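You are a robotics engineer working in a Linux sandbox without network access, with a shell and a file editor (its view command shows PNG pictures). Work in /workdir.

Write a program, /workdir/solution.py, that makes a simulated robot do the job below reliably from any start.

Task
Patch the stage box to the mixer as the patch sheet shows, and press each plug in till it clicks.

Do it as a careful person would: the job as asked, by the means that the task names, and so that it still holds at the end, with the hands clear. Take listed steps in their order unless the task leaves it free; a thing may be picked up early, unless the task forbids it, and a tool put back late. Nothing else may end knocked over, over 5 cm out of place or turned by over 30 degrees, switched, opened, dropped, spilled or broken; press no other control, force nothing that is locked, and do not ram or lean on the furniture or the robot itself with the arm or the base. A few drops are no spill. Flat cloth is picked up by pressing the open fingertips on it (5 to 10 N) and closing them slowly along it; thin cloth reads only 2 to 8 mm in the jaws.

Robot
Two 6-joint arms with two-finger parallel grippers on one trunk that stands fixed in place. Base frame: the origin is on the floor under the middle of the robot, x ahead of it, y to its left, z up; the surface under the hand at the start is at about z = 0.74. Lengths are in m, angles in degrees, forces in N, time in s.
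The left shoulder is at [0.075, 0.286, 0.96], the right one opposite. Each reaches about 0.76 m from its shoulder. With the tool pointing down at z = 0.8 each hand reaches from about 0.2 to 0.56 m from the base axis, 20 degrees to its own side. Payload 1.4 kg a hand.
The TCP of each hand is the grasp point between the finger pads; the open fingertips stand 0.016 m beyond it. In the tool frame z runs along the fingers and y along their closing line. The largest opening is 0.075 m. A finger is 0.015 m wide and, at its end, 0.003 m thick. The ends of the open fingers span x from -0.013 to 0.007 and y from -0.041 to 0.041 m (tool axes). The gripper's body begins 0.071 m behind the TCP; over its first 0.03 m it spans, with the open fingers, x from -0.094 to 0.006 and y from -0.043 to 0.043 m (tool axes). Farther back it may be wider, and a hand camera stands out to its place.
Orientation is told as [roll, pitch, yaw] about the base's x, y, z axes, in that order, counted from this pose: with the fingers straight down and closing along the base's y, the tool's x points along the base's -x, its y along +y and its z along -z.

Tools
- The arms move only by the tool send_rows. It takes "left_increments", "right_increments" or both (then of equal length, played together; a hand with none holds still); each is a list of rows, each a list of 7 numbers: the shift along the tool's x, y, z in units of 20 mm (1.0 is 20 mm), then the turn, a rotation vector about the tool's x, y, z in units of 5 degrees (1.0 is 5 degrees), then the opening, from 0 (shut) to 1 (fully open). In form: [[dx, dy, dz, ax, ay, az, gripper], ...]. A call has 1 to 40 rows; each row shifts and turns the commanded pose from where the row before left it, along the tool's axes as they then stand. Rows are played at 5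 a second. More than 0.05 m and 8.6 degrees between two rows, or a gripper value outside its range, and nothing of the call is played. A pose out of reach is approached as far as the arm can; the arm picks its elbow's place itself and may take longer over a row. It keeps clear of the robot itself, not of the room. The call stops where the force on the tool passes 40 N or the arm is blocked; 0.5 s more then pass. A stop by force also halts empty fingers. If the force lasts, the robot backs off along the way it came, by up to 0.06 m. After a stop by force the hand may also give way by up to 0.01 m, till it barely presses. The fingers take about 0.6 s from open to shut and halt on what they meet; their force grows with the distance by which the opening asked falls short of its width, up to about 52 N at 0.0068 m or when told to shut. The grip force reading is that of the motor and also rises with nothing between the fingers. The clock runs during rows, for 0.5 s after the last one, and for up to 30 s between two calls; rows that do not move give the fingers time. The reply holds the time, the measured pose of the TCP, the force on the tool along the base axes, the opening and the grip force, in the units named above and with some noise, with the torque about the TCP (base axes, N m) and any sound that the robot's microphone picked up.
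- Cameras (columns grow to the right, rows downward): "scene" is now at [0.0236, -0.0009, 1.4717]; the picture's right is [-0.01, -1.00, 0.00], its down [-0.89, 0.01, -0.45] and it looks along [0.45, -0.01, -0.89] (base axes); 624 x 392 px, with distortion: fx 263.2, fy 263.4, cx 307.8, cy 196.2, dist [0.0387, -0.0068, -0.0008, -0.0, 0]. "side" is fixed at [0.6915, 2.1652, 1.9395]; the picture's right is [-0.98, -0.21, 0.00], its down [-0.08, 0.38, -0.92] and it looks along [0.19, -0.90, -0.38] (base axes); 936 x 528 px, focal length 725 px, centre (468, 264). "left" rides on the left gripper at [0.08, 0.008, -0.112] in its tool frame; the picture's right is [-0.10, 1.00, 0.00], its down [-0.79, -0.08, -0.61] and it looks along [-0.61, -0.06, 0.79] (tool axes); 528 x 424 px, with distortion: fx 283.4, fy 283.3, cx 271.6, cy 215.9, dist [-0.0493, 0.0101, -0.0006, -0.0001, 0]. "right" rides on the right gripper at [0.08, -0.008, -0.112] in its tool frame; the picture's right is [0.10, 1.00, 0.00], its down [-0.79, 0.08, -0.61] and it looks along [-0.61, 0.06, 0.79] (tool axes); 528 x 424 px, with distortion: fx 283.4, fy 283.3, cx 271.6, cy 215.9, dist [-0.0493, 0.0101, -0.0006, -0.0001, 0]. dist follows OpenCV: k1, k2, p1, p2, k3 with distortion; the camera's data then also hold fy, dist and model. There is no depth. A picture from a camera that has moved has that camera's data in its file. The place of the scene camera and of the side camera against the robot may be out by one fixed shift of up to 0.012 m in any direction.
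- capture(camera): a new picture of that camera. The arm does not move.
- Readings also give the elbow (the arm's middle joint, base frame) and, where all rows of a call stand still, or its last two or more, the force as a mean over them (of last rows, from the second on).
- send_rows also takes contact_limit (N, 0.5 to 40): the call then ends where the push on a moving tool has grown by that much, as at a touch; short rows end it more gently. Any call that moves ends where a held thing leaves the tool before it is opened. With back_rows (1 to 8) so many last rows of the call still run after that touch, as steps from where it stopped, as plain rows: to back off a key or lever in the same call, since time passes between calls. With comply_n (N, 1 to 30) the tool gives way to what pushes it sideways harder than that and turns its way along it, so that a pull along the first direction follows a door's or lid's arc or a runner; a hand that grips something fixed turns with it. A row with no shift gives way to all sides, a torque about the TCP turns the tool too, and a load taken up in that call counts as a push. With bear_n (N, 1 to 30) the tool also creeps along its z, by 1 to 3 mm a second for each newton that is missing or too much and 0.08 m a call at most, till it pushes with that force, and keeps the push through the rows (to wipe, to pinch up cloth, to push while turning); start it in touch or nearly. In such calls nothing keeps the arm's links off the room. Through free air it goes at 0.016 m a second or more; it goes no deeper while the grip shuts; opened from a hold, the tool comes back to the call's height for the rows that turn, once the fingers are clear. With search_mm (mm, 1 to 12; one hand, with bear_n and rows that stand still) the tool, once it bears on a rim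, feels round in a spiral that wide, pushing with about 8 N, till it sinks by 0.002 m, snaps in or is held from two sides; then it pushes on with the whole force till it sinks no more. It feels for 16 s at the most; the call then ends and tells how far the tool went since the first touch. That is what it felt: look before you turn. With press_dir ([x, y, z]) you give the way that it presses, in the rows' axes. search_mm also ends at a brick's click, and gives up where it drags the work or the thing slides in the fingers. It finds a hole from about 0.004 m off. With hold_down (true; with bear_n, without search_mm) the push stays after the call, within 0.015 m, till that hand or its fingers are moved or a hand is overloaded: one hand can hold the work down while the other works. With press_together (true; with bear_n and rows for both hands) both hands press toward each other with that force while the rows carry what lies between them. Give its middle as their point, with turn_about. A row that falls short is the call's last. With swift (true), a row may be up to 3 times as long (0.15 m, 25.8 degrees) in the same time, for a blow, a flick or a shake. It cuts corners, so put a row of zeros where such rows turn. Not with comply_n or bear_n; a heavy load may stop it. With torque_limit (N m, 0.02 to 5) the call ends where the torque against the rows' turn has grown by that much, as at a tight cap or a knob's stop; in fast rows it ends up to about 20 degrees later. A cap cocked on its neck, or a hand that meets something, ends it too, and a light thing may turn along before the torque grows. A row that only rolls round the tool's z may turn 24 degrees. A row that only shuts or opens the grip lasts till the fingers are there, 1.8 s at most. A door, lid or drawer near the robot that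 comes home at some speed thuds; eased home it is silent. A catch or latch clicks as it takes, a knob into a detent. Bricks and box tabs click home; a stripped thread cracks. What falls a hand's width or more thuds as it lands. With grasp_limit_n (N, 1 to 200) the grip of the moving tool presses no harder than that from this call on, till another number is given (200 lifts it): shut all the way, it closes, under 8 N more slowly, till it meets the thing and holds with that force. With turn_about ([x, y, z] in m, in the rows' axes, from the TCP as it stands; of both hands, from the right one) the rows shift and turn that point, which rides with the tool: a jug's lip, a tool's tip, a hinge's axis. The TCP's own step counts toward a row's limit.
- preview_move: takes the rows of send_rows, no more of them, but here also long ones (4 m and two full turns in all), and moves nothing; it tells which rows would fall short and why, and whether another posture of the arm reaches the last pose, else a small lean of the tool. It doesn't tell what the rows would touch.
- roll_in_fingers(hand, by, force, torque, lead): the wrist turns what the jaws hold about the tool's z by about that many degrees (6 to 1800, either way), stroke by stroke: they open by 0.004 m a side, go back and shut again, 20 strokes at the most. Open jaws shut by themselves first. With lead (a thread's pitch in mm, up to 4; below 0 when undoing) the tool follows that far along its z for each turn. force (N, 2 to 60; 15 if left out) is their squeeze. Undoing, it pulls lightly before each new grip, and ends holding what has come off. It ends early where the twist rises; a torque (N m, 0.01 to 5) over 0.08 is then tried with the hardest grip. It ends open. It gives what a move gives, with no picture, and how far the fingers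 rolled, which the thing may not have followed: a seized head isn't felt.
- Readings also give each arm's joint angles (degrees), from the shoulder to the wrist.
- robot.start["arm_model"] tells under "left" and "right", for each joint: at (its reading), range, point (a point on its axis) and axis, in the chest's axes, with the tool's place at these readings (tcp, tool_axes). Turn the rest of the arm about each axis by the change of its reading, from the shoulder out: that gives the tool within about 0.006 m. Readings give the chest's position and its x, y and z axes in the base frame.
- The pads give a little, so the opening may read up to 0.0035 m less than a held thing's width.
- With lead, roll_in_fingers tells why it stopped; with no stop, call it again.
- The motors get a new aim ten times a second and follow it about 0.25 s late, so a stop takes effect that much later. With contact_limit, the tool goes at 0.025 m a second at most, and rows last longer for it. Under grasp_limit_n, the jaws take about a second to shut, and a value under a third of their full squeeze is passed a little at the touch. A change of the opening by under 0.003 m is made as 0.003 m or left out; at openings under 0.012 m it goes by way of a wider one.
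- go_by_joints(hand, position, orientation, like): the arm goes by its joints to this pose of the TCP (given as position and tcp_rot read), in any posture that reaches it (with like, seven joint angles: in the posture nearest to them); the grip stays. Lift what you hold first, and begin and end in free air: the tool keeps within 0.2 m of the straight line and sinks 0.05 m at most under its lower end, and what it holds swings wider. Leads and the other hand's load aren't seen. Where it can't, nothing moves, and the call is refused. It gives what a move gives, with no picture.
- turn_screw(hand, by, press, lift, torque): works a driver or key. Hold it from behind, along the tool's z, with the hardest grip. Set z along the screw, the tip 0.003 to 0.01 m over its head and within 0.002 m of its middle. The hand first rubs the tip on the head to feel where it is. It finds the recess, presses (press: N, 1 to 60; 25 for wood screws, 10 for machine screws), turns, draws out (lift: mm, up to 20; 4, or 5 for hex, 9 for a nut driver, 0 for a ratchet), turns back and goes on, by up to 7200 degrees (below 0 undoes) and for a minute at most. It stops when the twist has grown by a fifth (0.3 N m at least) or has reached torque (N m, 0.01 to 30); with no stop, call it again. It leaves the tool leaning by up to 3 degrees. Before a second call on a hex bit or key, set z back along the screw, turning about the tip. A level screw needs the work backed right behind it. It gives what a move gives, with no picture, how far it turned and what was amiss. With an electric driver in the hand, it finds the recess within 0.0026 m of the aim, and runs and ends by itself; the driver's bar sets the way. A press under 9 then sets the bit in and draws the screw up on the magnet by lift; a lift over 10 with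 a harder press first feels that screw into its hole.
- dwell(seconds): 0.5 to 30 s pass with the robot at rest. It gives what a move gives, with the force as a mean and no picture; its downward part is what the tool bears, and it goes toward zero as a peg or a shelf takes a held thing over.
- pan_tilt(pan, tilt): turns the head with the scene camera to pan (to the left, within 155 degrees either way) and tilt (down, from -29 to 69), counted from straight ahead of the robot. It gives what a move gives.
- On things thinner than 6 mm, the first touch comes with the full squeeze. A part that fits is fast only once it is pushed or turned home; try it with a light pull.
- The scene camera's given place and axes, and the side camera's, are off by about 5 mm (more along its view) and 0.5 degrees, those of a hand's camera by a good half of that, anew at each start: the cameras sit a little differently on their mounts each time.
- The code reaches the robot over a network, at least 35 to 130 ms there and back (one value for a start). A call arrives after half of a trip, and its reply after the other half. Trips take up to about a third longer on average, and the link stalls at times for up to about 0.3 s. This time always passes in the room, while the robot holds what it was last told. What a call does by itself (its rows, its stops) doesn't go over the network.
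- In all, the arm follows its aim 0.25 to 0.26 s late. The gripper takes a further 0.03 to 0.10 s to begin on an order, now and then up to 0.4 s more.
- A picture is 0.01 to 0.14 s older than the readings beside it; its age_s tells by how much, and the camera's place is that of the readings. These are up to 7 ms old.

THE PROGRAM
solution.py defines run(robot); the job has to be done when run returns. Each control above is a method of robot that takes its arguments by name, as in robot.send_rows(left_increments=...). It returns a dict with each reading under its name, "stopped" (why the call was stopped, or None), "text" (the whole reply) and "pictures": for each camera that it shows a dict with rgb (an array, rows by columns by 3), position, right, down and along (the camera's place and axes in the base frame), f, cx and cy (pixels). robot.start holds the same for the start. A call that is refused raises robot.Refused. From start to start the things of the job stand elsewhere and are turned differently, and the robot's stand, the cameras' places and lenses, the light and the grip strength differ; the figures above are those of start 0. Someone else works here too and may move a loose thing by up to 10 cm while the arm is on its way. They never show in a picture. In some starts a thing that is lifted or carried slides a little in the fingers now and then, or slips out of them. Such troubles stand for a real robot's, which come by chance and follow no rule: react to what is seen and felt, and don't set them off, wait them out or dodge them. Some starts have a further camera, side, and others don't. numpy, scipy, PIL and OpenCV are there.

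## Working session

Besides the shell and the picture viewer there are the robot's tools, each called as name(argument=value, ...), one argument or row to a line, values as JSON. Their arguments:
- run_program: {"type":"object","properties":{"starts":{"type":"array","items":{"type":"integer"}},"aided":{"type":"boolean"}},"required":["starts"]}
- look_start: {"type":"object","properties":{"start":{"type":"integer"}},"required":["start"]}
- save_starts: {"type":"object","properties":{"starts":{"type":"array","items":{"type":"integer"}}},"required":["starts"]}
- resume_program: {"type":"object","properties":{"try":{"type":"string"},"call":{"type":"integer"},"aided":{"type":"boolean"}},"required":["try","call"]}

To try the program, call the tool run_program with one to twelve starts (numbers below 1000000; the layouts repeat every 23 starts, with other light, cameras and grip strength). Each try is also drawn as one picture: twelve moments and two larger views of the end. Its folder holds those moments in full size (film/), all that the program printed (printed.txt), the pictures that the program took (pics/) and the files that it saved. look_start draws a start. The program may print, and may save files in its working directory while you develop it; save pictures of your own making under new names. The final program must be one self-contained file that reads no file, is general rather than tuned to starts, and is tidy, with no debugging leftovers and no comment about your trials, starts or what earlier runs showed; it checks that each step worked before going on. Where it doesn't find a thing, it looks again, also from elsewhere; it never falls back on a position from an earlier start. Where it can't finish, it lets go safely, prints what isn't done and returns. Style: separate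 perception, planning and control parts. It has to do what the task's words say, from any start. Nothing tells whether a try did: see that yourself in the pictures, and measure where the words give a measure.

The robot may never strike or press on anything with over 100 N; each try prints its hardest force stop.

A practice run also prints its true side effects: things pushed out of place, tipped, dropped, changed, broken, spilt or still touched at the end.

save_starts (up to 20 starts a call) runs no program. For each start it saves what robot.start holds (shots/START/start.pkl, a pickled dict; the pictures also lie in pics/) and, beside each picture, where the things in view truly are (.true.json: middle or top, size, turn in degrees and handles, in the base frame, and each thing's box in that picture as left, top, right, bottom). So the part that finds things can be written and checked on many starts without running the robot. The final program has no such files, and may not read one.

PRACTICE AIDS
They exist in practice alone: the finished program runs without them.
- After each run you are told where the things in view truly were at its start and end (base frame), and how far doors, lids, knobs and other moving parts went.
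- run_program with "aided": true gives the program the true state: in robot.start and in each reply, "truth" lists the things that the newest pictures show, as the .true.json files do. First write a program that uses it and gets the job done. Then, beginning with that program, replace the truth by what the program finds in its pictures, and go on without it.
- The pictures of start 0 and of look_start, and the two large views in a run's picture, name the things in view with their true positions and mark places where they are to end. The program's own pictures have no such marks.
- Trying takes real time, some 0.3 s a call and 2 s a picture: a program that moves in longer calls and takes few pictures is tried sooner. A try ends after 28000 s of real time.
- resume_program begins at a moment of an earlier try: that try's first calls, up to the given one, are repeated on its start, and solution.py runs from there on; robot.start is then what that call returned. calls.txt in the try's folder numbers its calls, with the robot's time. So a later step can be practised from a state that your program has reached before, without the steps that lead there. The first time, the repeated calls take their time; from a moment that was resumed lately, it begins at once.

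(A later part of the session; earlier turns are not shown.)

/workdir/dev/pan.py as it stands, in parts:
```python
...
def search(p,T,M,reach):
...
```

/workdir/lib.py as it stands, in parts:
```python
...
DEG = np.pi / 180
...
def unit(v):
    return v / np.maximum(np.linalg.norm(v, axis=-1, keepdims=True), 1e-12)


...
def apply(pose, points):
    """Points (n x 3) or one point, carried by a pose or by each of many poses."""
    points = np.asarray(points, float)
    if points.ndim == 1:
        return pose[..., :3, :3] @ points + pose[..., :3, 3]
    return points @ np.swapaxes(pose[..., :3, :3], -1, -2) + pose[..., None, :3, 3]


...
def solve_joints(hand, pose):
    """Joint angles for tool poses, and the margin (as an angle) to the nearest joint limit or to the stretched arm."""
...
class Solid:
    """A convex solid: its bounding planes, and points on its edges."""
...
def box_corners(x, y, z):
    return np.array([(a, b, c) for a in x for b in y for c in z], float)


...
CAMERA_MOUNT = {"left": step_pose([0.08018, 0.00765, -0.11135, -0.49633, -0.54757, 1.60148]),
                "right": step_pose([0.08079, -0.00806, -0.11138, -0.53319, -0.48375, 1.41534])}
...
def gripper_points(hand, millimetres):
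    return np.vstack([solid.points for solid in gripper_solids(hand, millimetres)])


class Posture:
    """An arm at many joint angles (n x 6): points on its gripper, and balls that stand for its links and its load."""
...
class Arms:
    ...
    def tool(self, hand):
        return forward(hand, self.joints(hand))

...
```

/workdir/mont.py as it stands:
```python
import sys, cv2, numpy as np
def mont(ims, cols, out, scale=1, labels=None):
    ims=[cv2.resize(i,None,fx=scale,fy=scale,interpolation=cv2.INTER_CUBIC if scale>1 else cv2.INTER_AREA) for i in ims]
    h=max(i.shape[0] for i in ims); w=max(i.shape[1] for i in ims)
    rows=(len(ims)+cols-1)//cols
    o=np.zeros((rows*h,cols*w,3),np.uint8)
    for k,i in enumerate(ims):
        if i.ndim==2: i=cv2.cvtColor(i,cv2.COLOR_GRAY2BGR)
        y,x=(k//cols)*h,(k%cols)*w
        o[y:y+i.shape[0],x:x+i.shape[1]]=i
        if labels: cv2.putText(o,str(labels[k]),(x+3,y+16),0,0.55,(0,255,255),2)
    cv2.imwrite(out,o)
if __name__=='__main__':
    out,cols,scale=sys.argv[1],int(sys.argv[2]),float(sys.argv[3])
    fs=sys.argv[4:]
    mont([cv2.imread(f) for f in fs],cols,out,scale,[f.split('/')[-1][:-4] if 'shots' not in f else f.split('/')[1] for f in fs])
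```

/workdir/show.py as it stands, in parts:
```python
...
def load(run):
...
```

```bash
cd /workdir && cat dev/hooks.py dev/x1.py dev/x3.py dev/x4.py show.py
```

```text
import pickle, time, traceback
np.set_printoptions(precision=1,suppress=True,linewidth=220)
DEV={'n':0,'call':0,'fits':[],'truth':{},'pics':{},'depth':0}
SC=np.r_[[1000]*3,[1/DEG]*3]
def desc(g):
    z=g[:3,2];b=np.arccos(-z[2])/DEG*(1 if g[2,0]<0 else -1);c=apply(g,CAMERA_MOUNT['left'][:3,3]*[1,0,1])
    return '%s%.0f b%.0f f%.0f'%('R' if holds_rear(g) else 'N',apply(g,8*MM*Z)[2]*1000,b,np.arctan2(z[1],z[0])/DEG)
def say(*a): print(' '*DEV['depth']+' '.join(str(x) for x in a))
class Spy:
    def __init__(s,r): s.r=r;s.start=r.start;s.Refused=r.Refused
    def capture(s,camera):
        r=s.r.capture(camera=camera);DEV['n']+=1;DEV['call']+=1
        for t in r.get('truth',[]): DEV['truth'][t['name']]=t
        return r
    def send_rows(s,**k):
        if DEV.get('preview') and len(list(k.values())[0])>4:
            t=s.r.preview_move(**{a:b for a,b in k.items() if 'incr' in a})['text'];DEV['call']+=1
            if 'short' in t or DEV['preview']==1: say('PREVIEW',t[:600]);DEV['preview']=2
        r=s.r.send_rows(**k);DEV['call']+=1
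        h='left' if 'left_increments' in k else 'right'
        extra=[l for l in r['text'].split('\n') if l.strip() and not l.startswith(('left','right','chest','head','clock'))]
        F=np.array(r[h+'_contact_force'])
        if extra or r['stopped'] or len(k)>1 or np.linalg.norm(F)>18: say('#%d'%DEV['call'],h,{a:b for a,b in k.items() if 'incr' not in a and a!='press_dir'},'t%.0f'%r['clock'],'F',F,'w',r[h+'_gripper_width'],'STOP' if r['stopped'] else '',r['stopped'] or '',extra)
        return r
    def __getattr__(s,n): return getattr(s.r,n)
def wrap(cls,name,after=None,before=None):
    f=getattr(cls,name)
    def g(self,*a,**k):
        if before: say('>',name,before(self,*a,**k));DEV['depth']+=1
        try: r=f(self,*a,**k)
        finally:
            if before: DEV['depth']-=1
        if after:
            t=after(self,r,*a,**k)
            if t: say(name,t)
        return r
    setattr(cls,name,g)
def _pic(self,p,hand):
    p.n=DEV['n'];DEV['pics'][p.n]=dict(pose=p.pose,grippers=p.grippers,hand=hand,call=DEV['call'],read=p.read,focal=p.focal,centre=p.centre,distortion=p.distortion)
wrap(Arms,'picture',_pic)
_fp=fit_plug
def fit_plug(picture,colour,kind,prior,stiff):
    f=_fp(picture,colour,kind,prior,stiff)
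    if kind:
        DEV['fits'].append(('plug',picture.n,picture.pose,colour,kind,f.pose,f.with_stripe,prior,stiff))
        say('pic%d %s fit'%(picture.n,picture.hand),colour,kind,'share %.2f n%.0f sc%.1f fr%.2f st%d'%(f.share,f.count,f.score,f.front,f.with_stripe),step_between(prior,f.pose)*SC,'' if f.good() else 'BAD')
    return f
_fps=find_plugs
def find_plugs(picture,colour,table):
    r=_fps(picture,colour,table)
    for f in r:
        DEV['fits'].append(('plug',picture.n,picture.pose,colour,f.kind(),f.pose,f.with_stripe,None,None))
    return r
def _scan(self,r,p):
    o=[]
    for pl in r:
        t=DEV['truth'].get(str(pl));o.append('%s%s%s%s'%(pl.colour[0],pl.kind[0],(pl.middle()*1000).round().astype(int),'' if not t else 'e%.0f'%(1000*np.linalg.norm(pl.middle()-t['centre']))))
    return 'pic%d '%p.n+' '.join(o)
wrap(Job,'scan',_scan)
_fpa=fit_panel
def fit_panel(picture,name,pose,a,b):
    f=_fpa(picture,name,pose,a,b)
    if b<2*DEG:
        DEV['fits'].append(('panel',picture.n,picture.pose,name,f.pose));say('pic%d'%picture.n,name,'share %.2f n%.0f'%(f.share,f.count),step_between(pose,f.pose)*SC)
    return f
for _n in ('pick','insert','hand_over','locate'): wrap(Job,_n,before=lambda s,p,*a,**k:'%s call%d t%.0f cpu%.0f'%(p,DEV['call'],s.arms.reading['clock'],time.process_time()))
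wrap(Job,'study_grasp',lambda s,r,p,*a:'%s %s w%.1f'%(s.hand,desc(s.held),s.arms.opening(s.hand)*1000))
wrap(Job,'sight_socket',lambda s,r,p,*a:'tip %s tilt %s'%(apply(inverse(r)@p.pose,-NOSE_LENGTH[p.kind]*Z)*1000,step_between(r,p.pose)[3:]/DEG))
wrap(GraspPlanner,'picks',lambda s,r,*a:['%.1f %s %s o%.0f'%(c,h,desc(g),o*1000) for c,h,g,o in r[:2]] or 'none')
wrap(GraspPlanner,'next_hand_over',lambda s,r,g,held,*a:'%s at %s gap %.0f'%(desc(r[0]),(r[1][:3,3]*1000).round(),grasps_gap(g,held,r[0][None])[0]*1000))
wrap(Arms,'settle',lambda s,r,h,goal,*a,**k:'%s'%(step_between(goal,s.tool(h))*SC))
wrap(Arms,'follow',lambda s,r,h,path,*a,**k:'' if r else 'FAILED %s miss %s goal %s q %s now %s'%(h,step_between(forward(h,path[-1]),s.tool(h))*SC,forward(h,path[-1])[:3,3]*1000,s.calibration.read_joints(h,path[-1])/DEG,s._read_joints(h)/DEG))
def dump(job=None):
    pickle.dump({'fits':DEV['fits'],'pics':DEV['pics']},open('log.pkl','wb'))
SHEET={'red':('A','3'),'blue':('B','1'),'yellow':('C','6'),'green':('E','2'),'orange':('F','5')}
def setup(robot):
    job=Job(Spy(robot))
    for c,(a,b) in SHEET.items():
        f,m=Plug(c,'female',a),Plug(c,'male',b);f.partner,m.partner=m,f;job.plugs+=[f,m]
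    return job
def run(robot):
    job=setup(robot)
    try:
        job.calibrate()
        c=job.calibration;print(c.errors[:,:12]/DEG,c.errors[:,12:]*SC,c.places*1000,c.solve(),sep='\n')
        for col in ('yellow','blue','green','orange','red'):
            job.patch([p for p in job.plugs if p.colour==col and p.kind=='female'][0])
    except Exception: print(traceback.format_exc())
    dump()
def insert(self,plug):
    hand,nose,A=self.hand,NOSE_LENGTH[plug.kind],self.arms
    self.park(OTHER[hand])
    self.travel_to(hand, plug.socket(self.calibration) @ shift(z=nose + 0.02) @ self.held)
    for height in (0.008, 0.004):
        socket = self.sight_socket(plug);back = inverse(self.held)
        A.settle(hand, socket @ shift(z=nose + height) @ self.held, 0.8 * MM, apply(back, -nose * Z), back[:3, 2], 8)
    socket=self.sight_socket(plug);held=self.held;back=inverse(held);tip=apply(back,-nose*Z)
    def where(): return '%s tilt %s'%(apply(inverse(socket)@A.tool(hand),tip)*1000,step_between(socket,A.tool(hand)@back)[3:]/DEG)
    def seen():
        p=A.picture(hand);f=_fpa(p,plug.panel,self.calibration.panel(plug.panel),0.004,1*DEG);so=socket_pose(f.pose,plug.index)
        g=_fp(p,plug.colour,plug.kind,p.tool@back,springs(2*MM,4*DEG,AT_BAND))
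        DEV['fits']+=[('panel',p.n,p.pose,plug.panel,f.pose),('plug',p.n,p.pose,plug.colour,plug.kind,g.pose,g.with_stripe,p.tool@back,None)]
        return 'pic%d rigid %s seen %s %s'%(p.n,apply(inverse(so)@p.tool,tip)*1000,apply(inverse(so)@g.pose,-nose*Z)*1000,step_between(so,g.pose)[3:]/DEG)
    good=[]
    for dx,dy in [(4,0),(2.5,0),(1,0),(-1,0),(-2.5,0),(-4,0),(0,3),(0,1.5),(0,-1.5),(0,-3),(0,0)]:
        at=lambda h:socket@shift(dx*MM,dy*MM,nose+h*MM)@held
        A.settle(hand,at(4),0.7*MM,tip,back[:3,2],6)
        A.move(hand,at(0),0.1);a=where()
        A.move(hand,at(-5),0.1)
        print('OFFSET',dx,dy,'at0',a,'| down',where(),seen(),'F',A.force(hand))
        if (dx,dy)!=(0,0): A.move(hand,at(6),0.3)
    for F in (0,3,6,9,12,15,18,21,24,27,30):
        h=apply(inverse(socket)@A.tool(hand),tip)[2]
        A.push(hand,socket@shift(z=nose+max(h-0.003,-nose))@held,tip,-F*Z)
        print('PUSH',F,where(),seen(),'F',A.force(hand),'dq',(A._read_joints(hand)-solve_joints(hand,A.aims[hand])[0])/DEG)
    A.push(hand,A.tool(hand),tip,0*Z);print('RELAX',where(),seen(),'F',A.force(hand))
    A.grip(hand,LEAVING_OPENING);print('OPEN',where(),seen())
    self.hand = self.held = None
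    self.room.seated.append(plug)
    A.move(hand, A.tool(hand) @ shift(z=-BACK_OFF));A.picture(hand)
Job.insert=insert
def run(robot):
    job=setup(robot);DEV["preview"]=1
    try:
        job.calibrate()
        for kind in KINDS: job.patch([p for p in job.plugs if p.colour=='blue' and p.kind==kind][0])
    except Exception: print(traceback.format_exc())
    dump()
import re
def run(robot):
    job=setup(robot);A=job.arms;rng=np.random.default_rng(0);log=[]
    for h in HANDS: job.park(h)
    for h in HANDS:
        n=0
        while n<90:
            R=tool_rotation(rng.uniform(-50,50),rng.uniform(-80,40),rng.uniform(-80,80))
            p=np.array([0.42,rng.uniform(-0.15,0.5)*SIDE[h],rng.uniform(0.74,1.05)])
            d=unit(np.array([-1,0,rng.choice([0,0,-0.5])]))
            P=frame(R,p+np.arange(0,0.36,0.004)[:,None]*d);q,m=solve_joints(h,P)
            po=Posture(h,q,0.075);lo=np.minimum(po.points[...,0].min(1),(po.balls[...,0]-po.radii)[:,1:2].min(1))
            k=np.flatnonzero((lo<0.215)&(lo>0.06))[:38]
            if len(k)<25 or m[k[:25]].min()<3*DEG: continue
            P=P[k];P=np.concatenate([(shift(z=0.08,x=0.02)@P[0])[None],P])
            st=step_between(np.concatenate([A.aims[h][None],P[:-1]]),P)/ROW_UNITS
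            t=robot.preview_move(**{h+'_increments':[list(map(float,s))+[1.0] for s in st]})['text']
            log.append((h,P,t));n+=1
            if n<6: print(t[:400])
    pickle.dump(log,open('prev.pkl','wb'))
"""python3 show.py RUN pics... [-s scale] [-c cols] [-z (crop round the fit)] [-r raw]"""
from lib import *
import pickle,sys,glob,json
from mont import mont
def load(run):
    d=glob.glob(f'runs/{int(run):03d}_start*')[0] if str(run).isdigit() else glob.glob(f'runs/{run}*')[0]
    L=pickle.load(open(d+'/log.pkl','rb'))
    files=sorted((f for f in glob.glob(d+'/pics/*.png') if not f.split('/')[-1].startswith('000')),key=lambda f:int(f.split('/')[-1].split('_')[0]))
    files=[f for f in files if f.endswith(('left.png','right.png'))]
    def pic(n):
        f=files[n-1];j=json.load(open(f[:-4]+'.json'));m=L['pics'][n]
        p=Picture(dict(rgb=cv2.imread(f)[...,::-1],f=m['focal'][0],fy=m['focal'][1],cx=m['centre'][0],cy=m['centre'][1],dist=m['distortion'],right=X,down=Y,along=Z,position=np.zeros(3)))
        p.pose,p.grippers,p.hand,p.read,p.n=m['pose'],m['grippers'],m['hand'],m['read'],n;p.tool=p.grippers[0][1]
        return p
    return L,pic,d
def dots(im,px,sc,col):
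    for q in px: cv2.circle(im,tuple(int(round(x)) for x in np.clip((q+.5)*sc-.5,-50,5000)),1,col,-1)
if __name__=='__main__':
    a=sys.argv[2:];opt=lambda k,d:float(a.pop(a.index(k)+1)) if k in a else d
    sc=opt('-s',1.5);cols=int(opt('-c',2));zoom='-z' in a;raw='-r' in a
    ns=[]
    for x in a:
        if x[0]!='-': ns+=list(range(int(x.split(':')[0]),int(x.split(':')[-1])+1))
    L,pic,d=load(sys.argv[1]);ims=[]
    for n in ns:
        p=pic(n);im=cv2.resize(np.ascontiguousarray(p.rgb[...,::-1]),None,fx=sc,fy=sc,interpolation=cv2.INTER_CUBIC);c=np.array([264,150])
        for f in L['fits']:
            if f[1]!=n: continue
            p.pose=f[2]
            if f[0]=='plug':
                if not raw: dots(im,p.project(apply(f[5],plug_edges(p,f[5],f[3],f[4],f[6])[:,:3])),sc,(255,0,255))
                if f[7] is not None:
                    c=p.project(apply(f[7],20*MM*Z))
                    if not raw: dots(im,p.project(apply(f[7],np.linspace(-.011,.057,8)[:,None]*Z)),sc,(0,255,255))
            elif not raw: dots(im,p.project(apply(f[4],PANEL_EDGES[f[3]][:,:3])),sc,(0,255,0))
        if zoom:
            x,y=(np.clip(c,(110,110),(418,314))*sc).astype(int);r=int(110*sc);im=im[y-r:y+r,x-r:x+r]
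        ims.append(im)
    mont(ims,cols,'v/a.png',1,[f'{n} {L["pics"][n]["hand"]}' for n in ns])
```

```bash
cd /workdir && cat > t25.py <<'E'
from lib import *
import pickle,re
np.set_printoptions(precision=3,suppress=True,linewidth=200)
log=pickle.load(open('runs/015_start0/prev.pkl','rb'))
from collections import Counter
C=Counter()
for h,P,t in log[:8]: print(t[:500]);print()
for h,P,t in log:
    for m in re.findall(r'row \d+: ([^;)]*)',t): C[re.sub(r'\d+','N',m)]+=1
print(C)
E
python3 t25.py
```

```text
every row is in reach

left hand would fall short: row 1 (row 1: joint 4 at its end (1 is at the shoulder); short by 0.004 m and 1.0 degrees; no clear posture reaches the last pose from here; it does with the tool turned by [-15.0, -2.0, 2.0] degrees about the base axes)

left hand would fall short: row 1, 15, 16, 17, 18, 19, 20, 21, 22, 23, 24, 25, 26, 27, 28, 29, 30, 31, 32, 33, 34, 35, 36, 37, 38, 39 (row 1: joint 4 at its end (1 is at the shoulder); short by 0.058 m and 32.0 degrees; no clear posture reaches the last pose from here)

left hand would fall short: row 29, 30, 31, 32, 33, 34, 35, 36, 37, 38, 39 (row 29: the arm would meet the robot's body; short by 0.003 m and 0.0 degrees; no clear posture reaches the last pose from here; it does with the tool turned by [2.0, 15.0, 1.0] degrees about the base axes)

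left hand would fall short: row 18, 19, 20, 21, 22, 23, 24, 25, 26, 27, 28, 29, 30, 31, 32, 33, 34, 35, 36, 37, 38, 39 (row 18: the arm would meet the robot's body; short by 0.004 m and 0.0 degrees; another posture of the arm reaches the last pose)

every row is in reach

left hand would fall short: row 20, 21, 22, 23, 24, 25, 26, 27, 28, 29, 30, 31, 32, 33, 34, 35, 36, 37, 38, 39 (row 20: the arm would meet the robot's body; short by 0.005 m and 0.0 degrees; no clear posture reaches the last pose from here)

left hand would fall short: row 18, 19, 20, 21, 22, 23, 24, 25, 26, 27, 28, 29, 30, 31, 32, 33, 34, 35, 36, 37, 38, 39 (row 18: the arm would meet the robot's body; short by 0.005 m and 0.0 degrees; no clear posture reaches the last pose from here)

Counter({"the arm would meet the robot's body": 95, 'joint N at its end (N is at the shoulder': 30})
```

```bash
cd /workdir && cat > t25.py <<'E'
from lib import *
import pickle,re
np.set_printoptions(precision=0,suppress=True,linewidth=200)
log=pickle.load(open('runs/015_start0/prev.pkl','rb'))
rows=[]
for h,P,t in log:
    m=re.search(r"row (\d+): the arm would meet the robot's body; short by ([\d.]+)",t)
    if m:
        k=int(m.group(1))-1; s=float(m.group(2))
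        if k<2: continue
        p=P[k].copy(); d=unit(P[k][:3,3]-P[k-1][:3,3]); p[:3,3]-=d*s
        q=solve_joints(h,p)[0];po=Posture(h,q,0.075)
        cam=apply(p,CAMERA_MOUNT[h][:3,3]); i=po.points[0][:,0].argmin()
        loc=gripper_points(h,75)[i]
        rows.append((po.points[0][i][2],h[0],'minpt',po.points[0][i]*1000,'loc',loc*1000,'cam',cam*1000,'wrist',po.balls[0,1]*1000,'fore',po.balls[0,-1]*1000,'tcp',p[:3,3]*1000,'d',d[2].round(1)))
for r in sorted(rows,key=lambda r:r[0]): print(*r[1:])
E
python3 t25.py
```

```text
r minpt [ 86.  21. 605.] loc [ 7. 40. 16.] cam [127. -84. 711.] wrist [241.  -9. 716.] fore [248.   2. 789.] tcp [118.  -8. 596.] d -0.4
r minpt [ 143. -266.  653.] loc [  7. -40.  16.] cam [ 172. -179.  773.] wrist [ 303. -209.  745.] fore [ 349. -192.  801.] tcp [ 165. -229.  645.] d -0.4
r minpt [ 139. -187.  657.] loc [ 106.  -25. -123.] cam [ 169. -181.  669.] wrist [ 200. -131.  792.] fore [ 214. -114.  862.] tcp [ 287. -246.  699.] d -0.4
l minpt [128. 396. 674.] loc [ 7. 40. 16.] cam [177. 300. 778.] wrist [256. 403. 817.] fore [278. 414. 887.] tcp [170. 385. 670.] d -0.4
r minpt [ 161. -273.  718.] loc [  7. -62. -66.] cam [ 187. -231.  807.] wrist [ 205. -366.  794.] fore [ 204. -365.  868.] tcp [ 237. -242.  678.] d -0.4
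r minpt [ 156. -261.  723.] loc [  7. -40.  16.] cam [ 219. -225.  855.] wrist [ 266. -353.  852.] fore [ 298. -361.  919.] tcp [ 200. -261.  723.] d -0.4
l minpt [ 121. -109.  723.] loc [ 108.   -4. -123.] cam [ 151. -103.  735.] wrist [ 199. -125.  860.] fore [190. -99. 928.] tcp [ 283. -132.  710.] d -0.4
l minpt [103. 391. 743.] loc [ 108.   -4. -123.] cam [133. 400. 748.] wrist [223. 347. 836.] fore [185. 336. 898.] tcp [253. 420. 683.] d -0.4
l minpt [125. 258. 743.] loc [ 108.   -4. -123.] cam [156. 250. 745.] wrist [212. 148. 816.] fore [201. 160. 888.] tcp [262. 213. 665.] d -0.4
r minpt [ 143. -366.  751.] loc [  7. -40.  16.] cam [ 211. -324.  879.] wrist [ 297. -425.  850.] fore [ 339. -447.  907.] tcp [ 183. -350.  746.] d 0.0
r minpt [145. -75. 757.] loc [ 7. 40. 16.] cam [ 196. -145.  885.] wrist [302. -62. 867.] fore [329. -36. 931.] tcp [ 179. -102.  755.] d 0.0
r minpt [139. 100. 761.] loc [  87.    5. -141.] cam [171.  95. 758.] wrist [153.  94. 894.] fore [139.  34. 934.] tcp [295. 132. 804.] d 0.0
l minpt [153. 231. 762.] loc [  7. -40.  16.] cam [192. 291. 899.] wrist [292. 200. 892.] fore [325. 186. 957.] tcp [189. 255. 766.] d 0.0
r minpt [ 150. -313.  769.] loc [ 109.    3. -123.] cam [ 181. -305.  776.] wrist [ 246. -307.  895.] fore [ 214. -306.  962.] tcp [ 270. -201.  762.] d 0.0
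r minpt [ 140. -139.  770.] loc [ 7. 40. 16.] cam [ 226. -242.  849.] wrist [ 322. -145.  836.] fore [ 366. -119.  888.] tcp [ 173. -160.  751.] d 0.0
l minpt [138. 102. 772.] loc [  84.   22. -140.] cam [169.  95. 764.] wrist [162.  66. 896.] fore [150.  95. 963.] tcp [300. 108. 803.] d 0.0
l minpt [138.  70. 777.] loc [  84.   22. -140.] cam [168.  60. 768.] wrist [179.  76. 903.] fore [161. 110. 966.] tcp [302.  86. 783.] d -0.4
r minpt [156.  17. 778.] loc [ 109.    3. -123.] cam [185.   5. 786.] wrist [257.  25. 901.] fore [249.  13. 973.] tcp [315.  -2. 742.] d -0.4
l minpt [157. 380. 781.] loc [ 7. 40. 16.] cam [226. 344. 910.] wrist [295. 459. 891.] fore [331. 483. 951.] tcp [200. 371. 778.] d 0.0
r minpt [ 147. -200.  784.] loc [ 109.    3. -123.] cam [ 177. -190.  775.] wrist [ 284. -164.  855.] fore [ 264. -176.  925.] tcp [239. -86. 709.] d -0.4
r minpt [ 156. -107.  785.] loc [ 109.    3. -123.] cam [186. -94. 787.] wrist [238.  -7. 878.] fore [226. -26. 949.] tcp [276. -21. 711.] d -0.4
l minpt [159. -37. 788.] loc [ 106.   24. -123.] cam [190. -34. 799.] wrist [232.  50. 898.] fore [210.  83. 960.] tcp [316.  -0. 756.] d 0.0
l minpt [214. -75. 795.] loc [  -8.  -36. -160.] cam [248.  -9. 715.] wrist [231. -57. 840.] fore [205.  -2. 882.] tcp [368. -71. 738.] d -0.4
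r minpt [233.  79. 796.] loc [  -8.   36. -160.] cam [272.  36. 702.] wrist [243.  47. 835.] fore [211. -15. 859.] tcp [392.  80. 755.] d 0.0
l minpt [164.  52. 802.] loc [ 7. 40. 16.] cam [184.  39. 951.] wrist [315.  61. 923.] fore [331.  46. 993.] tcp [188.  18. 815.] d 0.0
r minpt [ 165. -356.  805.] loc [  7.  60. -47.] cam [ 190. -408.  909.] wrist [ 255. -290.  893.] fore [ 267. -289.  966.] tcp [ 214. -406.  773.] d 0.0
r minpt [158.  42. 811.] loc [ 109.    3. -123.] cam [188.  30. 811.] wrist [261. -18. 916.] fore [232. -59. 970.] tcp [317.  62. 775.] d 0.0
l minpt [165. 293. 814.] loc [  7. -60. -47.] cam [227. 357. 891.] wrist [255. 225. 900.] fore [276. 217. 970.] tcp [214. 317. 761.] d -0.4
l minpt [158.  34. 815.] loc [ 106.   24. -123.] cam [186.  36. 799.] wrist [305.  77. 853.] fore [321.  62. 924.] tcp [245. 103. 694.] d -0.4
l minpt [158. 113. 821.] loc [ 106.   24. -123.] cam [190. 111. 824.] wrist [274. 206. 872.] fore [233. 224. 931.] tcp [303.  92. 747.] d -0.4
r minpt [ 158. -298.  828.] loc [ 109.    3. -123.] cam [ 186. -299.  812.] wrist [ 305. -348.  857.] fore [ 311. -349.  931.] tcp [ 278. -218.  748.] d 0.0
r minpt [ 164. -404.  829.] loc [ 7. 40. 16.] cam [ 237. -459.  954.] wrist [ 308. -344.  942.] fore [ 344. -350. 1006.] tcp [ 205. -417.  826.] d 0.0
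l minpt [157. 265. 835.] loc [ 108.   -4. -123.] cam [189. 269. 837.] wrist [269. 246. 945.] fore [ 234.  255. 1010.] tcp [307. 231. 778.] d 0.0
r minpt [ 165. -202.  836.] loc [  7.  60. -47.] cam [ 209. -244.  938.] wrist [ 268. -127.  900.] fore [302. -99. 959.] tcp [ 208. -254.  800.] d 0.0
r minpt [156.  67. 838.] loc [ 106.  -25. -123.] cam [189.  66. 833.] wrist [286.  57. 928.] fore [298.  75. 999.] tcp [287.  -4. 767.] d 0.0
l minpt [158. 364. 839.] loc [ 108.   -4. -123.] cam [187. 379. 842.] wrist [298. 335. 907.] fore [274. 332. 976.] tcp [288. 434. 767.] d 0.0
l minpt [157. 427. 839.] loc [ 106.   24. -123.] cam [186. 443. 837.] wrist [207. 574. 868.] fore [209. 576. 942.] tcp [281. 479. 745.] d 0.0
r minpt [166. -17. 840.] loc [  7.  62. -66.] cam [ 210. -103.  784.] wrist [250. -80. 912.] fore [ 215. -121.  963.] tcp [220.  35. 789.] d -0.4
l minpt [157. 148. 843.] loc [  84.   22. -140.] cam [187. 150. 830.] wrist [203. 182. 962.] fore [ 181.  201. 1029.] tcp [299. 230. 827.] d -0.4
r minpt [ 157. -284.  844.] loc [ 109.    3. -123.] cam [ 188. -294.  848.] wrist [ 272. -270.  953.] fore [ 238. -275. 1019.] tcp [ 312. -293.  788.] d 0.0
l minpt [165. 416. 845.] loc [  7.  62. -66.] cam [207. 324. 838.] wrist [236. 395. 949.] fore [ 218.  385. 1020.] tcp [225. 450. 787.] d 0.0
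r minpt [ 157. -351.  848.] loc [ 109.    3. -123.] cam [ 179. -334.  832.] wrist [ 300. -288.  875.] fore [ 338. -286.  939.] tcp [ 193. -216.  762.] d 0.0
r minpt [ 156. -197.  848.] loc [ 106.  -25. -123.] cam [ 188. -203.  852.] wrist [ 262. -188.  965.] fore [ 273. -182. 1038.] tcp [ 283. -302.  838.] d 0.0
r minpt [ 155. -333.  853.] loc [ 106.  -25. -123.] cam [ 187. -330.  860.] wrist [ 247. -347.  981.] fore [ 203. -336. 1039.] tcp [ 308. -386.  825.] d -0.4
r minpt [ 159. -106.  856.] loc [  84.  -22. -141.] cam [188. -93. 847.] wrist [186. -75. 983.] fore [ 161. -120. 1035.] tcp [323. -90. 879.] d -0.4
r minpt [ 157. -261.  857.] loc [ 109.    3. -123.] cam [ 182. -276.  842.] wrist [ 310. -230.  828.] fore [ 347. -219.  891.] tcp [ 221. -333.  723.] d -0.4
r minpt [ 163. -250.  857.] loc [  7. -62. -66.] cam [ 193. -204.  943.] wrist [ 236. -332.  923.] fore [ 243. -334.  996.] tcp [ 225. -204.  809.] d 0.0
l minpt [156. 348. 858.] loc [ 108.   -4. -123.] cam [186. 350. 845.] wrist [286. 258. 853.] fore [293. 257. 927.] tcp [252. 368. 726.] d -0.4
l minpt [165.  50. 858.] loc [  7. -62. -66.] cam [190. 132. 927.] wrist [222.   5. 963.] fore [ 226.   -2. 1036.] tcp [235.  79. 809.] d -0.4
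l minpt [155. 322. 860.] loc [ 108.   -4. -123.] cam [185. 314. 851.] wrist [286. 267. 929.] fore [ 278.  268. 1003.] tcp [256. 236. 763.] d -0.4
r minpt [131. -64. 864.] loc [ 109.    3. -123.] cam [162. -73. 871.] wrist [242. -30. 973.] fore [ 238.  -35. 1047.] tcp [288. -81. 815.] d -0.4
l minpt [144. 288. 866.] loc [ 106.   24. -123.] cam [176. 288. 860.] wrist [276. 324. 944.] fore [ 261.  322. 1017.] tcp [268. 344. 774.] d 0.0
l minpt [138. 418. 869.] loc [ 108.   -4. -123.] cam [170. 424. 866.] wrist [267. 421. 961.] fore [ 255.  415. 1034.] tcp [280. 385. 794.] d 0.0
r minpt [ 139. -322.  869.] loc [ 106.  -25. -123.] cam [ 171. -329.  871.] wrist [ 251. -312.  980.] fore [ 217. -310. 1046.] tcp [ 259. -435.  860.] d -0.4
l minpt [143. 270. 869.] loc [ 106.   24. -123.] cam [175. 265. 864.] wrist [279. 320. 933.] fore [ 266.  318. 1006.] tcp [271. 279. 766.] d 0.0
l minpt [ 91. 202. 878.] loc [ 108.   -4. -123.] cam [121. 215. 883.] wrist [ 184.  243. 1000.] fore [ 139.  263. 1055.] tcp [253. 193. 850.] d 0.0
l minpt [109. -40. 878.] loc [ 106.   24. -123.] cam [136. -55. 868.] wrist [264. -17. 894.] fore [253.  -0. 966.] tcp [201. -89. 752.] d -0.4
l minpt [138.  39. 883.] loc [  86.   -6. -140.] cam [168.  47. 871.] wrist [194. -63. 947.] fore [ 191.  -54. 1021.] tcp [280.  -3. 811.] d -0.4
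l minpt [ 89. 250. 884.] loc [ 106.   24. -123.] cam [121. 246. 884.] wrist [204. 253. 991.] fore [ 183.  260. 1062.] tcp [235. 301. 829.] d -0.4
r minpt [146. -12. 884.] loc [  -8.   36. -160.] cam [186. -75. 803.] wrist [183.  -4. 919.] fore [165. -47. 976.] tcp [247.  44. 767.] d 0.0
r minpt [ 138. -371.  886.] loc [ 106.  -25. -123.] cam [ 162. -384.  870.] wrist [ 179. -516.  838.] fore [ 196. -547.  903.] tcp [ 224. -378.  746.] d -0.4
l minpt [ 96. 221. 887.] loc [ 106.   24. -123.] cam [128. 226. 887.] wrist [197. 327. 945.] fore [ 171.  322. 1014.] tcp [233. 244. 799.] d 0.0
l minpt [ 95.  30. 892.] loc [ 106.   24. -123.] cam [127.  35. 894.] wrist [189. 130. 968.] fore [ 169.  156. 1035.] tcp [236.  66. 816.] d 0.0
r minpt [ 78. -77. 893.] loc [  87.    5. -141.] cam [107. -70. 878.] wrist [ 128.  -24. 1004.] fore [ 117.  -69. 1061.] tcp [201.  28. 858.] d 0.0
r minpt [ 154. -152.  893.] loc [  7.  60. -47.] cam [ 185. -209.  993.] wrist [244. -87. 983.] fore [ 265.  -62. 1049.] tcp [ 204. -197.  857.] d 0.0
r minpt [141. -92. 894.] loc [  7.  62. -66.] cam [ 195. -180.  853.] wrist [ 201. -156.  987.] fore [ 162. -196. 1036.] tcp [207. -43. 858.] d -0.4
r minpt [ 143. -381.  897.] loc [  7. -62. -66.] cam [ 180. -308.  836.] wrist [ 216. -304.  968.] fore [ 216. -304. 1042.] tcp [ 203. -441.  865.] d 0.0
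l minpt [107. 190. 897.] loc [ 106.   24. -123.] cam [133. 190. 877.] wrist [262. 216. 912.] fore [285. 206. 982.] tcp [183. 247. 763.] d 0.0
l minpt [ 87. 379. 898.] loc [  86.   -6. -140.] cam [117. 390. 892.] wrist [ 131.  328. 1012.] fore [  74.  306. 1053.] tcp [249. 352. 889.] d -0.4
r minpt [  94. -319.  898.] loc [ 109.    3. -123.] cam [ 126. -326.  900.] wrist [ 203. -337. 1012.] fore [ 171. -329. 1078.] tcp [ 250. -287.  855.] d 0.0
r minpt [ 164. -452.  901.] loc [  7. -60. -47.] cam [ 219. -392.  976.] wrist [ 263. -521.  978.] fore [ 284. -544. 1045.] tcp [ 208. -428.  844.] d 0.0
l minpt [160. 344. 903.] loc [  -8.  -36. -160.] cam [186. 346. 796.] wrist [201. 359. 931.] fore [ 190.  354. 1004.] tcp [254. 231. 829.] d -0.4
r minpt [  73. -369.  904.] loc [ 106.  -25. -123.] cam [ 105. -364.  909.] wrist [ 171. -361. 1028.] fore [ 128. -337. 1084.] tcp [ 229. -415.  876.] d 0.0
r minpt [ 111. -245.  905.] loc [ 109.    3. -123.] cam [ 135. -260.  888.] wrist [ 252. -208.  842.] fore [ 302. -184.  891.] tcp [ 156. -332.  773.] d -0.4
r minpt [ 104. -321.  905.] loc [ 106.  -25. -123.] cam [ 136. -324.  909.] wrist [ 200. -376. 1018.] fore [ 167. -358. 1082.] tcp [ 246. -385.  852.] d -0.4
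r minpt [ 136. -270.  908.] loc [ 109.    3. -123.] cam [ 159. -271.  884.] wrist [ 281. -210.  881.] fore [ 310. -198.  947.] tcp [ 175. -245.  750.] d 0.0
l minpt [139. 173. 920.] loc [ 106.   24. -123.] cam [165. 180. 902.] wrist [265. 266. 937.] fore [ 279.  264. 1009.] tcp [202. 233. 780.] d 0.0
l minpt [ 98. 332. 921.] loc [  84.   22. -140.] cam [128. 336. 908.] wrist [ 142.  378. 1037.] fore [ 101.  339. 1084.] tcp [234. 423. 898.] d 0.0
r minpt [ 112. -299.  935.] loc [  87.    5. -141.] cam [ 143. -307.  934.] wrist [ 133. -256. 1060.] fore [  75. -291. 1091.] tcp [ 272. -264.  960.] d -0.4
l minpt [119. 258. 941.] loc [ 108.   -4. -123.] cam [149. 269. 950.] wrist [ 200.  283. 1075.] fore [ 147.  290. 1127.] tcp [283. 248. 929.] d 0.0
r minpt [ 118. -281.  945.] loc [ 109.    3. -123.] cam [ 145. -265.  952.] wrist [ 178. -206. 1071.] fore [ 144. -233. 1131.] tcp [ 218. -155.  912.] d 0.0
r minpt [ 67.  49. 949.] loc [ 106.  -25. -123.] cam [ 95.  64. 940.] wrist [218.  47. 996.] fore [ 213.   37. 1069.] tcp [179.  79. 832.] d 0.0
r minpt [105. 107. 949.] loc [ 106.  -25. -123.] cam [135. 111. 936.] wrist [244.  32. 958.] fore [ 234.   14. 1029.] tcp [199. 113. 813.] d 0.0
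r minpt [ 116. -227.  962.] loc [ 106.  -25. -123.] cam [ 144. -233.  947.] wrist [ 258. -286. 1002.] fore [ 272. -285. 1074.] tcp [ 195. -309.  843.] d -0.4
l minpt [ 91. 139. 963.] loc [ 108.   -4. -123.] cam [116. 139. 942.] wrist [248. 154. 969.] fore [ 233.  166. 1041.] tcp [174.  62. 845.] d -0.4
r minpt [133. -43. 969.] loc [ 106.  -25. -123.] cam [160. -58. 958.] wrist [ 201. -185.  987.] fore [ 180. -202. 1056.] tcp [223. -97. 841.] d 0.0
l minpt [ 95. 347. 970.] loc [ 108.   -4. -123.] cam [127. 344. 968.] wrist [ 204.  241. 1012.] fore [ 191.  246. 1085.] tcp [229. 341. 875.] d 0.0
l minpt [161. 136. 975.] loc [ 108.   -4. -123.] cam [177. 146. 948.] wrist [310. 144. 923.] fore [339. 126. 989.] tcp [180. 126. 812.] d -0.4
r minpt [ 138. -487.  981.] loc [ 109.    3. -123.] cam [ 164. -474.  967.] wrist [ 204. -343.  964.] fore [ 170. -333. 1029.] tcp [ 230. -466.  847.] d -0.4
r minpt [ 113. -279.  985.] loc [ 109.    3. -123.] cam [ 144. -288.  979.] wrist [ 237. -328. 1070.] fore [ 211. -324. 1139.] tcp [ 261. -241.  924.] d -0.4
l minpt [ 91. 355. 992.] loc [ 106.   24. -123.] cam [122. 344. 990.] wrist [ 199.  301. 1093.] fore [ 156.  301. 1153.] tcp [247. 386. 951.] d 0.0
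r minpt [ 112. -315. 1007.] loc [ 109.    3. -123.] cam [ 141. -314.  993.] wrist [ 246. -231. 1021.] fore [ 256. -227. 1094.] tcp [ 199. -296.  869.] d -0.4
r minpt [  71. -257. 1024.] loc [  87.    5. -141.] cam [  98. -245. 1010.] wrist [ 114. -211. 1141.] fore [  85. -259. 1188.] tcp [ 177. -132. 1002.] d 0.0
l minpt [  95.  327. 1027.] loc [ 106.   24. -123.] cam [ 127.  322. 1028.] wrist [ 223.  414. 1055.] fore [ 238.  425. 1127.] tcp [233. 277. 953.] d 0.0
r minpt [ 118. -364. 1032.] loc [  -8.   36. -160.] cam [ 153. -454.  979.] wrist [ 158. -341. 1055.] fore [ 141. -334. 1127.] tcp [ 198. -359.  889.] d 0.0
```

```bash
cd /workdir && cat > t25.py <<'E'
from lib import *
import pickle,re
np.set_printoptions(precision=0,suppress=True,linewidth=200)
log=pickle.load(open('runs/015_start0/prev.pkl','rb'))
S=[];F=[]
for h,P,t in log:
    m=re.search(r"row (\d+): the arm would meet the robot's body; short by ([\d.]+)",t)
    if m:
        k=int(m.group(1))-1; s=float(m.group(2))
        if k<2: continue
        p=P[k].copy(); d=unit(P[k][:3,3]-P[k-1][:3,3]); p[:3,3]-=d*s
        S.append((h,Posture(h,solve_joints(h,p)[0],0.075)))
    elif 'every row' in t: F.append((h,Posture(h,solve_joints(h,P[1:])[0],0.075)))
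def gap(po,so):
    return np.minimum(so.gap(po.points).min(1),(so.gap(po.balls)-po.radii).min(1)).min()
for zl,zh in [(.80,.85),(.79,.86),(.81,.86),(.82,.85),(.82,.86),(.83,.85)]:
    so=Solid(box_corners((-.3,.16),(-.5,.5),(zl,zh)))
    g=np.array([gap(po,so) for h,po in S])*1000
    print(zl,zh,np.sort(g));print('  free',np.sort([gap(po,so)*1000 for h,po in F])[:10])
so=Solid(box_corners((-.3,.16),(-.5,.5),(.82,.86)))
for h,po in S:
    if gap(po,so)>0.008: 
        i=po.points[0][:,0].argmin();print(h,round(gap(po,so)*1000),po.points[0][i]*1000,po.balls[0,[0,1,-1]].ravel()*1000,solve_joints(h,po.tool[0])[0]/DEG)
E
python3 t25.py
```

```text
0.8 0.85 [-23.  -4.  -3.  -3.  -3.  -3.  -3.  -2.  -2.  -2.  -2.  -2.  -2.  -2.  -2.  -2.  -2.   0.   1.   1.   1.   1.   1.   2.   2.   2.   2.   2.   3.   3.   3.   3.   3.   3.   3.   3.   3.   3.   4.
   4.   4.   4.   4.   4.   4.   4.   4.   4.   4.   4.   5.   5.   5.   5.   5.   5.   5.   5.   5.   5.   5.   5.   6.   6.   6.   6.   6.   6.   6.   7.   7.   7.   7.   8.   8.   9.  10.  11.
  12.  15.  17.  23.  28.  33.  34.  40.  41.  42.  45.  60.  63.  78.  84.  86. 136.]
  free [-16. -14.   5.   6.   6.   6.   6.   7.   7.   9.]
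0.79 0.86 [-23.  -8.  -6.  -5.  -5.  -4.  -4.  -4.  -4.  -3.  -3.  -3.  -3.  -3.  -3.  -3.  -3.  -3.  -2.  -2.  -2.  -2.  -2.  -2.  -2.  -2.  -2.  -2.  -2.  -2.  -2.  -1.  -1.  -1.  -1.  -1.  -0.  -0.   0.
   0.   0.   0.   1.   1.   1.   1.   1.   1.   3.   3.   3.   3.   3.   3.   3.   4.   4.   4.   4.   4.   4.   4.   4.   5.   5.   5.   5.   5.   5.   5.   5.   5.   5.   5.   5.   6.   6.   6.
   7.   9.  11.  13.  19.  24.  25.  32.  32.  35.  39.  50.  56.  74.  78.  83. 126.]
  free [-20. -19.  -4.  -3.   0.   1.   2.   3.   4.   5.]
0.81 0.86 [-23.  -8.  -6.  -5.  -5.  -4.  -4.  -4.  -3.  -3.  -3.  -3.  -3.  -3.  -3.  -3.  -3.  -2.  -2.  -2.  -2.  -2.  -2.  -2.  -2.  -2.  -1.  -1.  -1.  -0.  -0.   0.   0.   1.   1.   1.   2.   2.   3.
   3.   3.   3.   3.   4.   4.   4.   4.   4.   4.   4.   5.   5.   5.   5.   5.   5.   5.   5.   5.   5.   5.   5.   6.   6.   6.   6.   6.   6.   7.   7.   7.   8.   8.   8.   9.   9.  10.  11.
  11.  11.  13.  14.  19.  24.  25.  32.  32.  35.  42.  50.  56.  74.  78.  83. 126.]
  free [-13. -11.  -4.  -3.   0.   1.   2.   3.   5.   6.]
0.82 0.85 [-23.  -4.  -3.  -3.  -3.  -3.  -3.  -2.  -2.  -2.  -2.  -2.  -1.  -1.   1.   1.   1.   2.   2.   2.   2.   2.   2.   3.   3.   3.   3.   3.   4.   4.   4.   4.   4.   4.   4.   4.   4.   5.   5.
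   5.   5.   5.   5.   5.   5.   5.   5.   5.   6.   6.   6.   7.   7.   7.   7.   8.   8.   8.   9.  10.  10.  10.  10.  11.  11.  11.  12.  12.  12.  12.  13.  13.  13.  14.  15.  16.  16.  17.
  18.  19.  23.  24.  28.  33.  34.  40.  41.  42.  45.  60.  63.  78.  84.  86. 136.]
  free [-13. -10.   5.   6.   6.   6.   6.   7.   7.   9.]
0.82 0.86 [-23.  -8.  -6.  -5.  -5.  -4.  -4.  -4.  -3.  -3.  -3.  -3.  -3.  -3.  -3.  -3.  -3.  -2.  -2.  -2.  -2.  -2.  -2.  -1.  -1.  -1.  -1.  -0.  -0.   0.   1.   1.   1.   2.   2.   3.   3.   3.   3.
   4.   4.   4.   4.   4.   4.   4.   5.   5.   5.   5.   5.   5.   5.   5.   5.   5.   5.   6.   6.   6.   6.   7.   7.   9.   9.  10.  10.  10.  11.  11.  12.  12.  12.  13.  13.  13.  14.  16.
  16.  18.  19.  19.  24.  24.  25.  32.  32.  35.  42.  50.  56.  74.  78.  83. 126.]
  free [-13. -10.  -4.  -3.   0.   1.   2.   3.   5.   6.]
0.83 0.85 [-23.  -4.  -3.  -3.  -3.  -3.  -3.  -2.  -2.  -2.  -2.   1.   1.   1.   2.   2.   2.   2.   2.   2.   3.   3.   3.   3.   3.   3.   4.   4.   4.   4.   4.   4.   4.   4.   4.   5.   5.   5.   5.
   5.   5.   5.   5.   5.   5.   6.   6.   6.   7.   7.   7.   7.   8.   8.   8.   9.  10.  10.  10.  10.  11.  11.  12.  12.  12.  13.  13.  14.  15.  15.  15.  17.  17.  18.  19.  20.  20.  23.
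  24.  26.  28.  28.  29.  33.  34.  40.  41.  42.  45.  60.  63.  78.  84.  86. 136.]
  free [-13.  -3.   5.   6.   6.   6.   7.   7.   9.  10.]
left 9 [153. 231. 762.] [ 215.  233. 1178.  292.  200.  892.  325.  186.  957.] [ 23.  34. 131.  43.  89. -18.]
left 12 [161. 136. 975.] [ 200.  213. 1181.  310.  144.  923.  339.  126.  989.] [ 32.  33. 120.  54.  67.  28.]
left 10 [164.  52. 802.] [ 196.  172. 1165.  315.   61.  923.  331.   46.  993.] [ 43.  39. 107.  51.  57.  50.]
left 12 [160. 344. 903.] [  76.  307. 1224.  201.  359.  931.  190.  354. 1004.] [-23.  -1. 165.   6.  22. -68.]
left 32 [ 98. 332. 921.] [ -80.  167. 1116.  142.  378. 1037.  101.  339. 1084.] [-44. -54. 165.  19.  82.  10.]
left 83 [ 91. 355. 992.] [ -96.  299. 1157.  199.  301. 1093.  156.  301. 1153.] [ -0. -42. 147.  40. 119.  -6.]
left 16 [128. 396. 674.] [ 251.  400. 1138.  256.  403.  817.  278.  414.  887.] [-28.  48. 139.  12. 108.  41.]
left 74 [119. 258. 941.] [-102.  319. 1150.  200.  283. 1075.  147.  290. 1127.] [  7. -44. 153.  25.  84.  10.]
left 56 [  95.  327. 1027.] [  46.  290. 1221.  223.  414. 1055.  238.  425. 1127.] [-35.  -8. 134.  69.  42. -10.]
left 19 [ 95. 347. 970.] [ -15.  331. 1204.  204.  241. 1012.  191.  246. 1085.] [ 22. -22. 154.  37. 124. -17.]
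left 10 [157. 380. 781.] [ 217.  406. 1162.  295.  459.  891.  331.  483.  951.] [-34.  40. 121.  55.  91.  31.]
left 13 [ 87. 379. 898.] [-159.  214. 1027.  131.  328. 1012.   74.  306. 1053.] [-22. -75. 173.  26.  74. -37.]
right 32 [  73. -369.  904.] [ -86. -220. 1147.  171. -361. 1028.  128. -337. 1084.] [-29. -45. 163.  20.  94. -10.]
right 25 [ 104. -321.  905.] [ -32. -250. 1193.  200. -376. 1018.  167. -358. 1082.] [-28. -28. 158.  20.  88.  10.]
right 19 [ 156. -261.  723.] [ 241. -346. 1164.  266. -353.  852.  298. -361.  919.] [-14.  39. 141.  25.  78.  59.]
right 42 [ 86.  21. 605.] [ 205.  -66. 1028.  241.   -9.  716.  248.    2.  789.] [ 58.  75. 100.  15.  56.  18.]
right 24 [  94. -319.  898.] [ -49. -272. 1188.  203. -337. 1012.  171. -329. 1078.] [-15. -30. 160.  23.  65. -12.]
right 78 [ 113. -279.  985.] [ -31. -286. 1199.  237. -328. 1070.  211. -324. 1139.] [ -9. -25. 143.  41.  58.   1.]
right 126 [  71. -257. 1024.] [ -41. -466. 1115.  114. -211. 1141.   85. -259. 1188.] [ 59. -54. 141.  43.  95.   4.]
right 14 [ 143. -366.  751.] [ 250. -400. 1138.  297. -425.  850.  339. -447.  907.] [-28.  48. 123.  49.  93.  28.]
right 35 [ 118. -281.  945.] [ -51. -389. 1168.  178. -206. 1071.  144. -233. 1131.] [ 39. -38. 150.  31.  82. -12.]
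right 11 [ 112. -315. 1007.] [  53. -303. 1223.  246. -231. 1021.  256. -227. 1094.] [ 20.  -6. 140.  54. 103. -10.]
right 13 [ 136. -270.  908.] [ 216. -236. 1178.  281. -210.  881.  310. -198.  947.] [ 22.  34. 136.  36.  87.  -3.]
right 24 [ 150. -313.  769.] [ 166. -304. 1210.  246. -307.  895.  214. -306.  962.] [ -2.  19. 164. -29.  44. -24.]
right 16 [ 147. -200.  784.] [ 213. -207. 1171.  284. -164.  855.  264. -176.  925.] [ 31.  37. 143. -18.  59.   7.]
right 18 [ 143. -266.  653.] [ 311. -206. 1050.  303. -209.  745.  349. -192.  801.] [ 21.  70. 114.  37.  90.  40.]
right 10 [156.  17. 778.] [ 161. -134. 1158.  257.   25.  901.  249.   13.  973.] [ 59.  41. 110.  18. 125.  56.]
right 12 [ 156. -107.  785.] [ 158. -139. 1164.  238.   -7.  878.  226.  -26.  949.] [ 59.  40. 123.   0. 107.  11.]
right 13 [ 140. -139.  770.] [ 264. -180. 1111.  322. -145.  836.  366. -119.  888.] [ 31.  55. 110.  59.  60. -31.]
right 9 [233.  79. 796.] [ 174.  -84. 1099.  243.   47.  835.  211.  -15.  859.] [ 62.  58. 117. -67. 137.  10.]
right 50 [ 112. -299.  935.] [-137. -419. 1044.  133. -256. 1060.   75. -291. 1091.] [ 31. -72. 164.  22. 115.  -9.]
right 11 [145. -75. 757.] [ 218. -144. 1130.  302.  -62.  867.  329.  -36.  931.] [ 45.  50. 106.  54.  70.   2.]
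```

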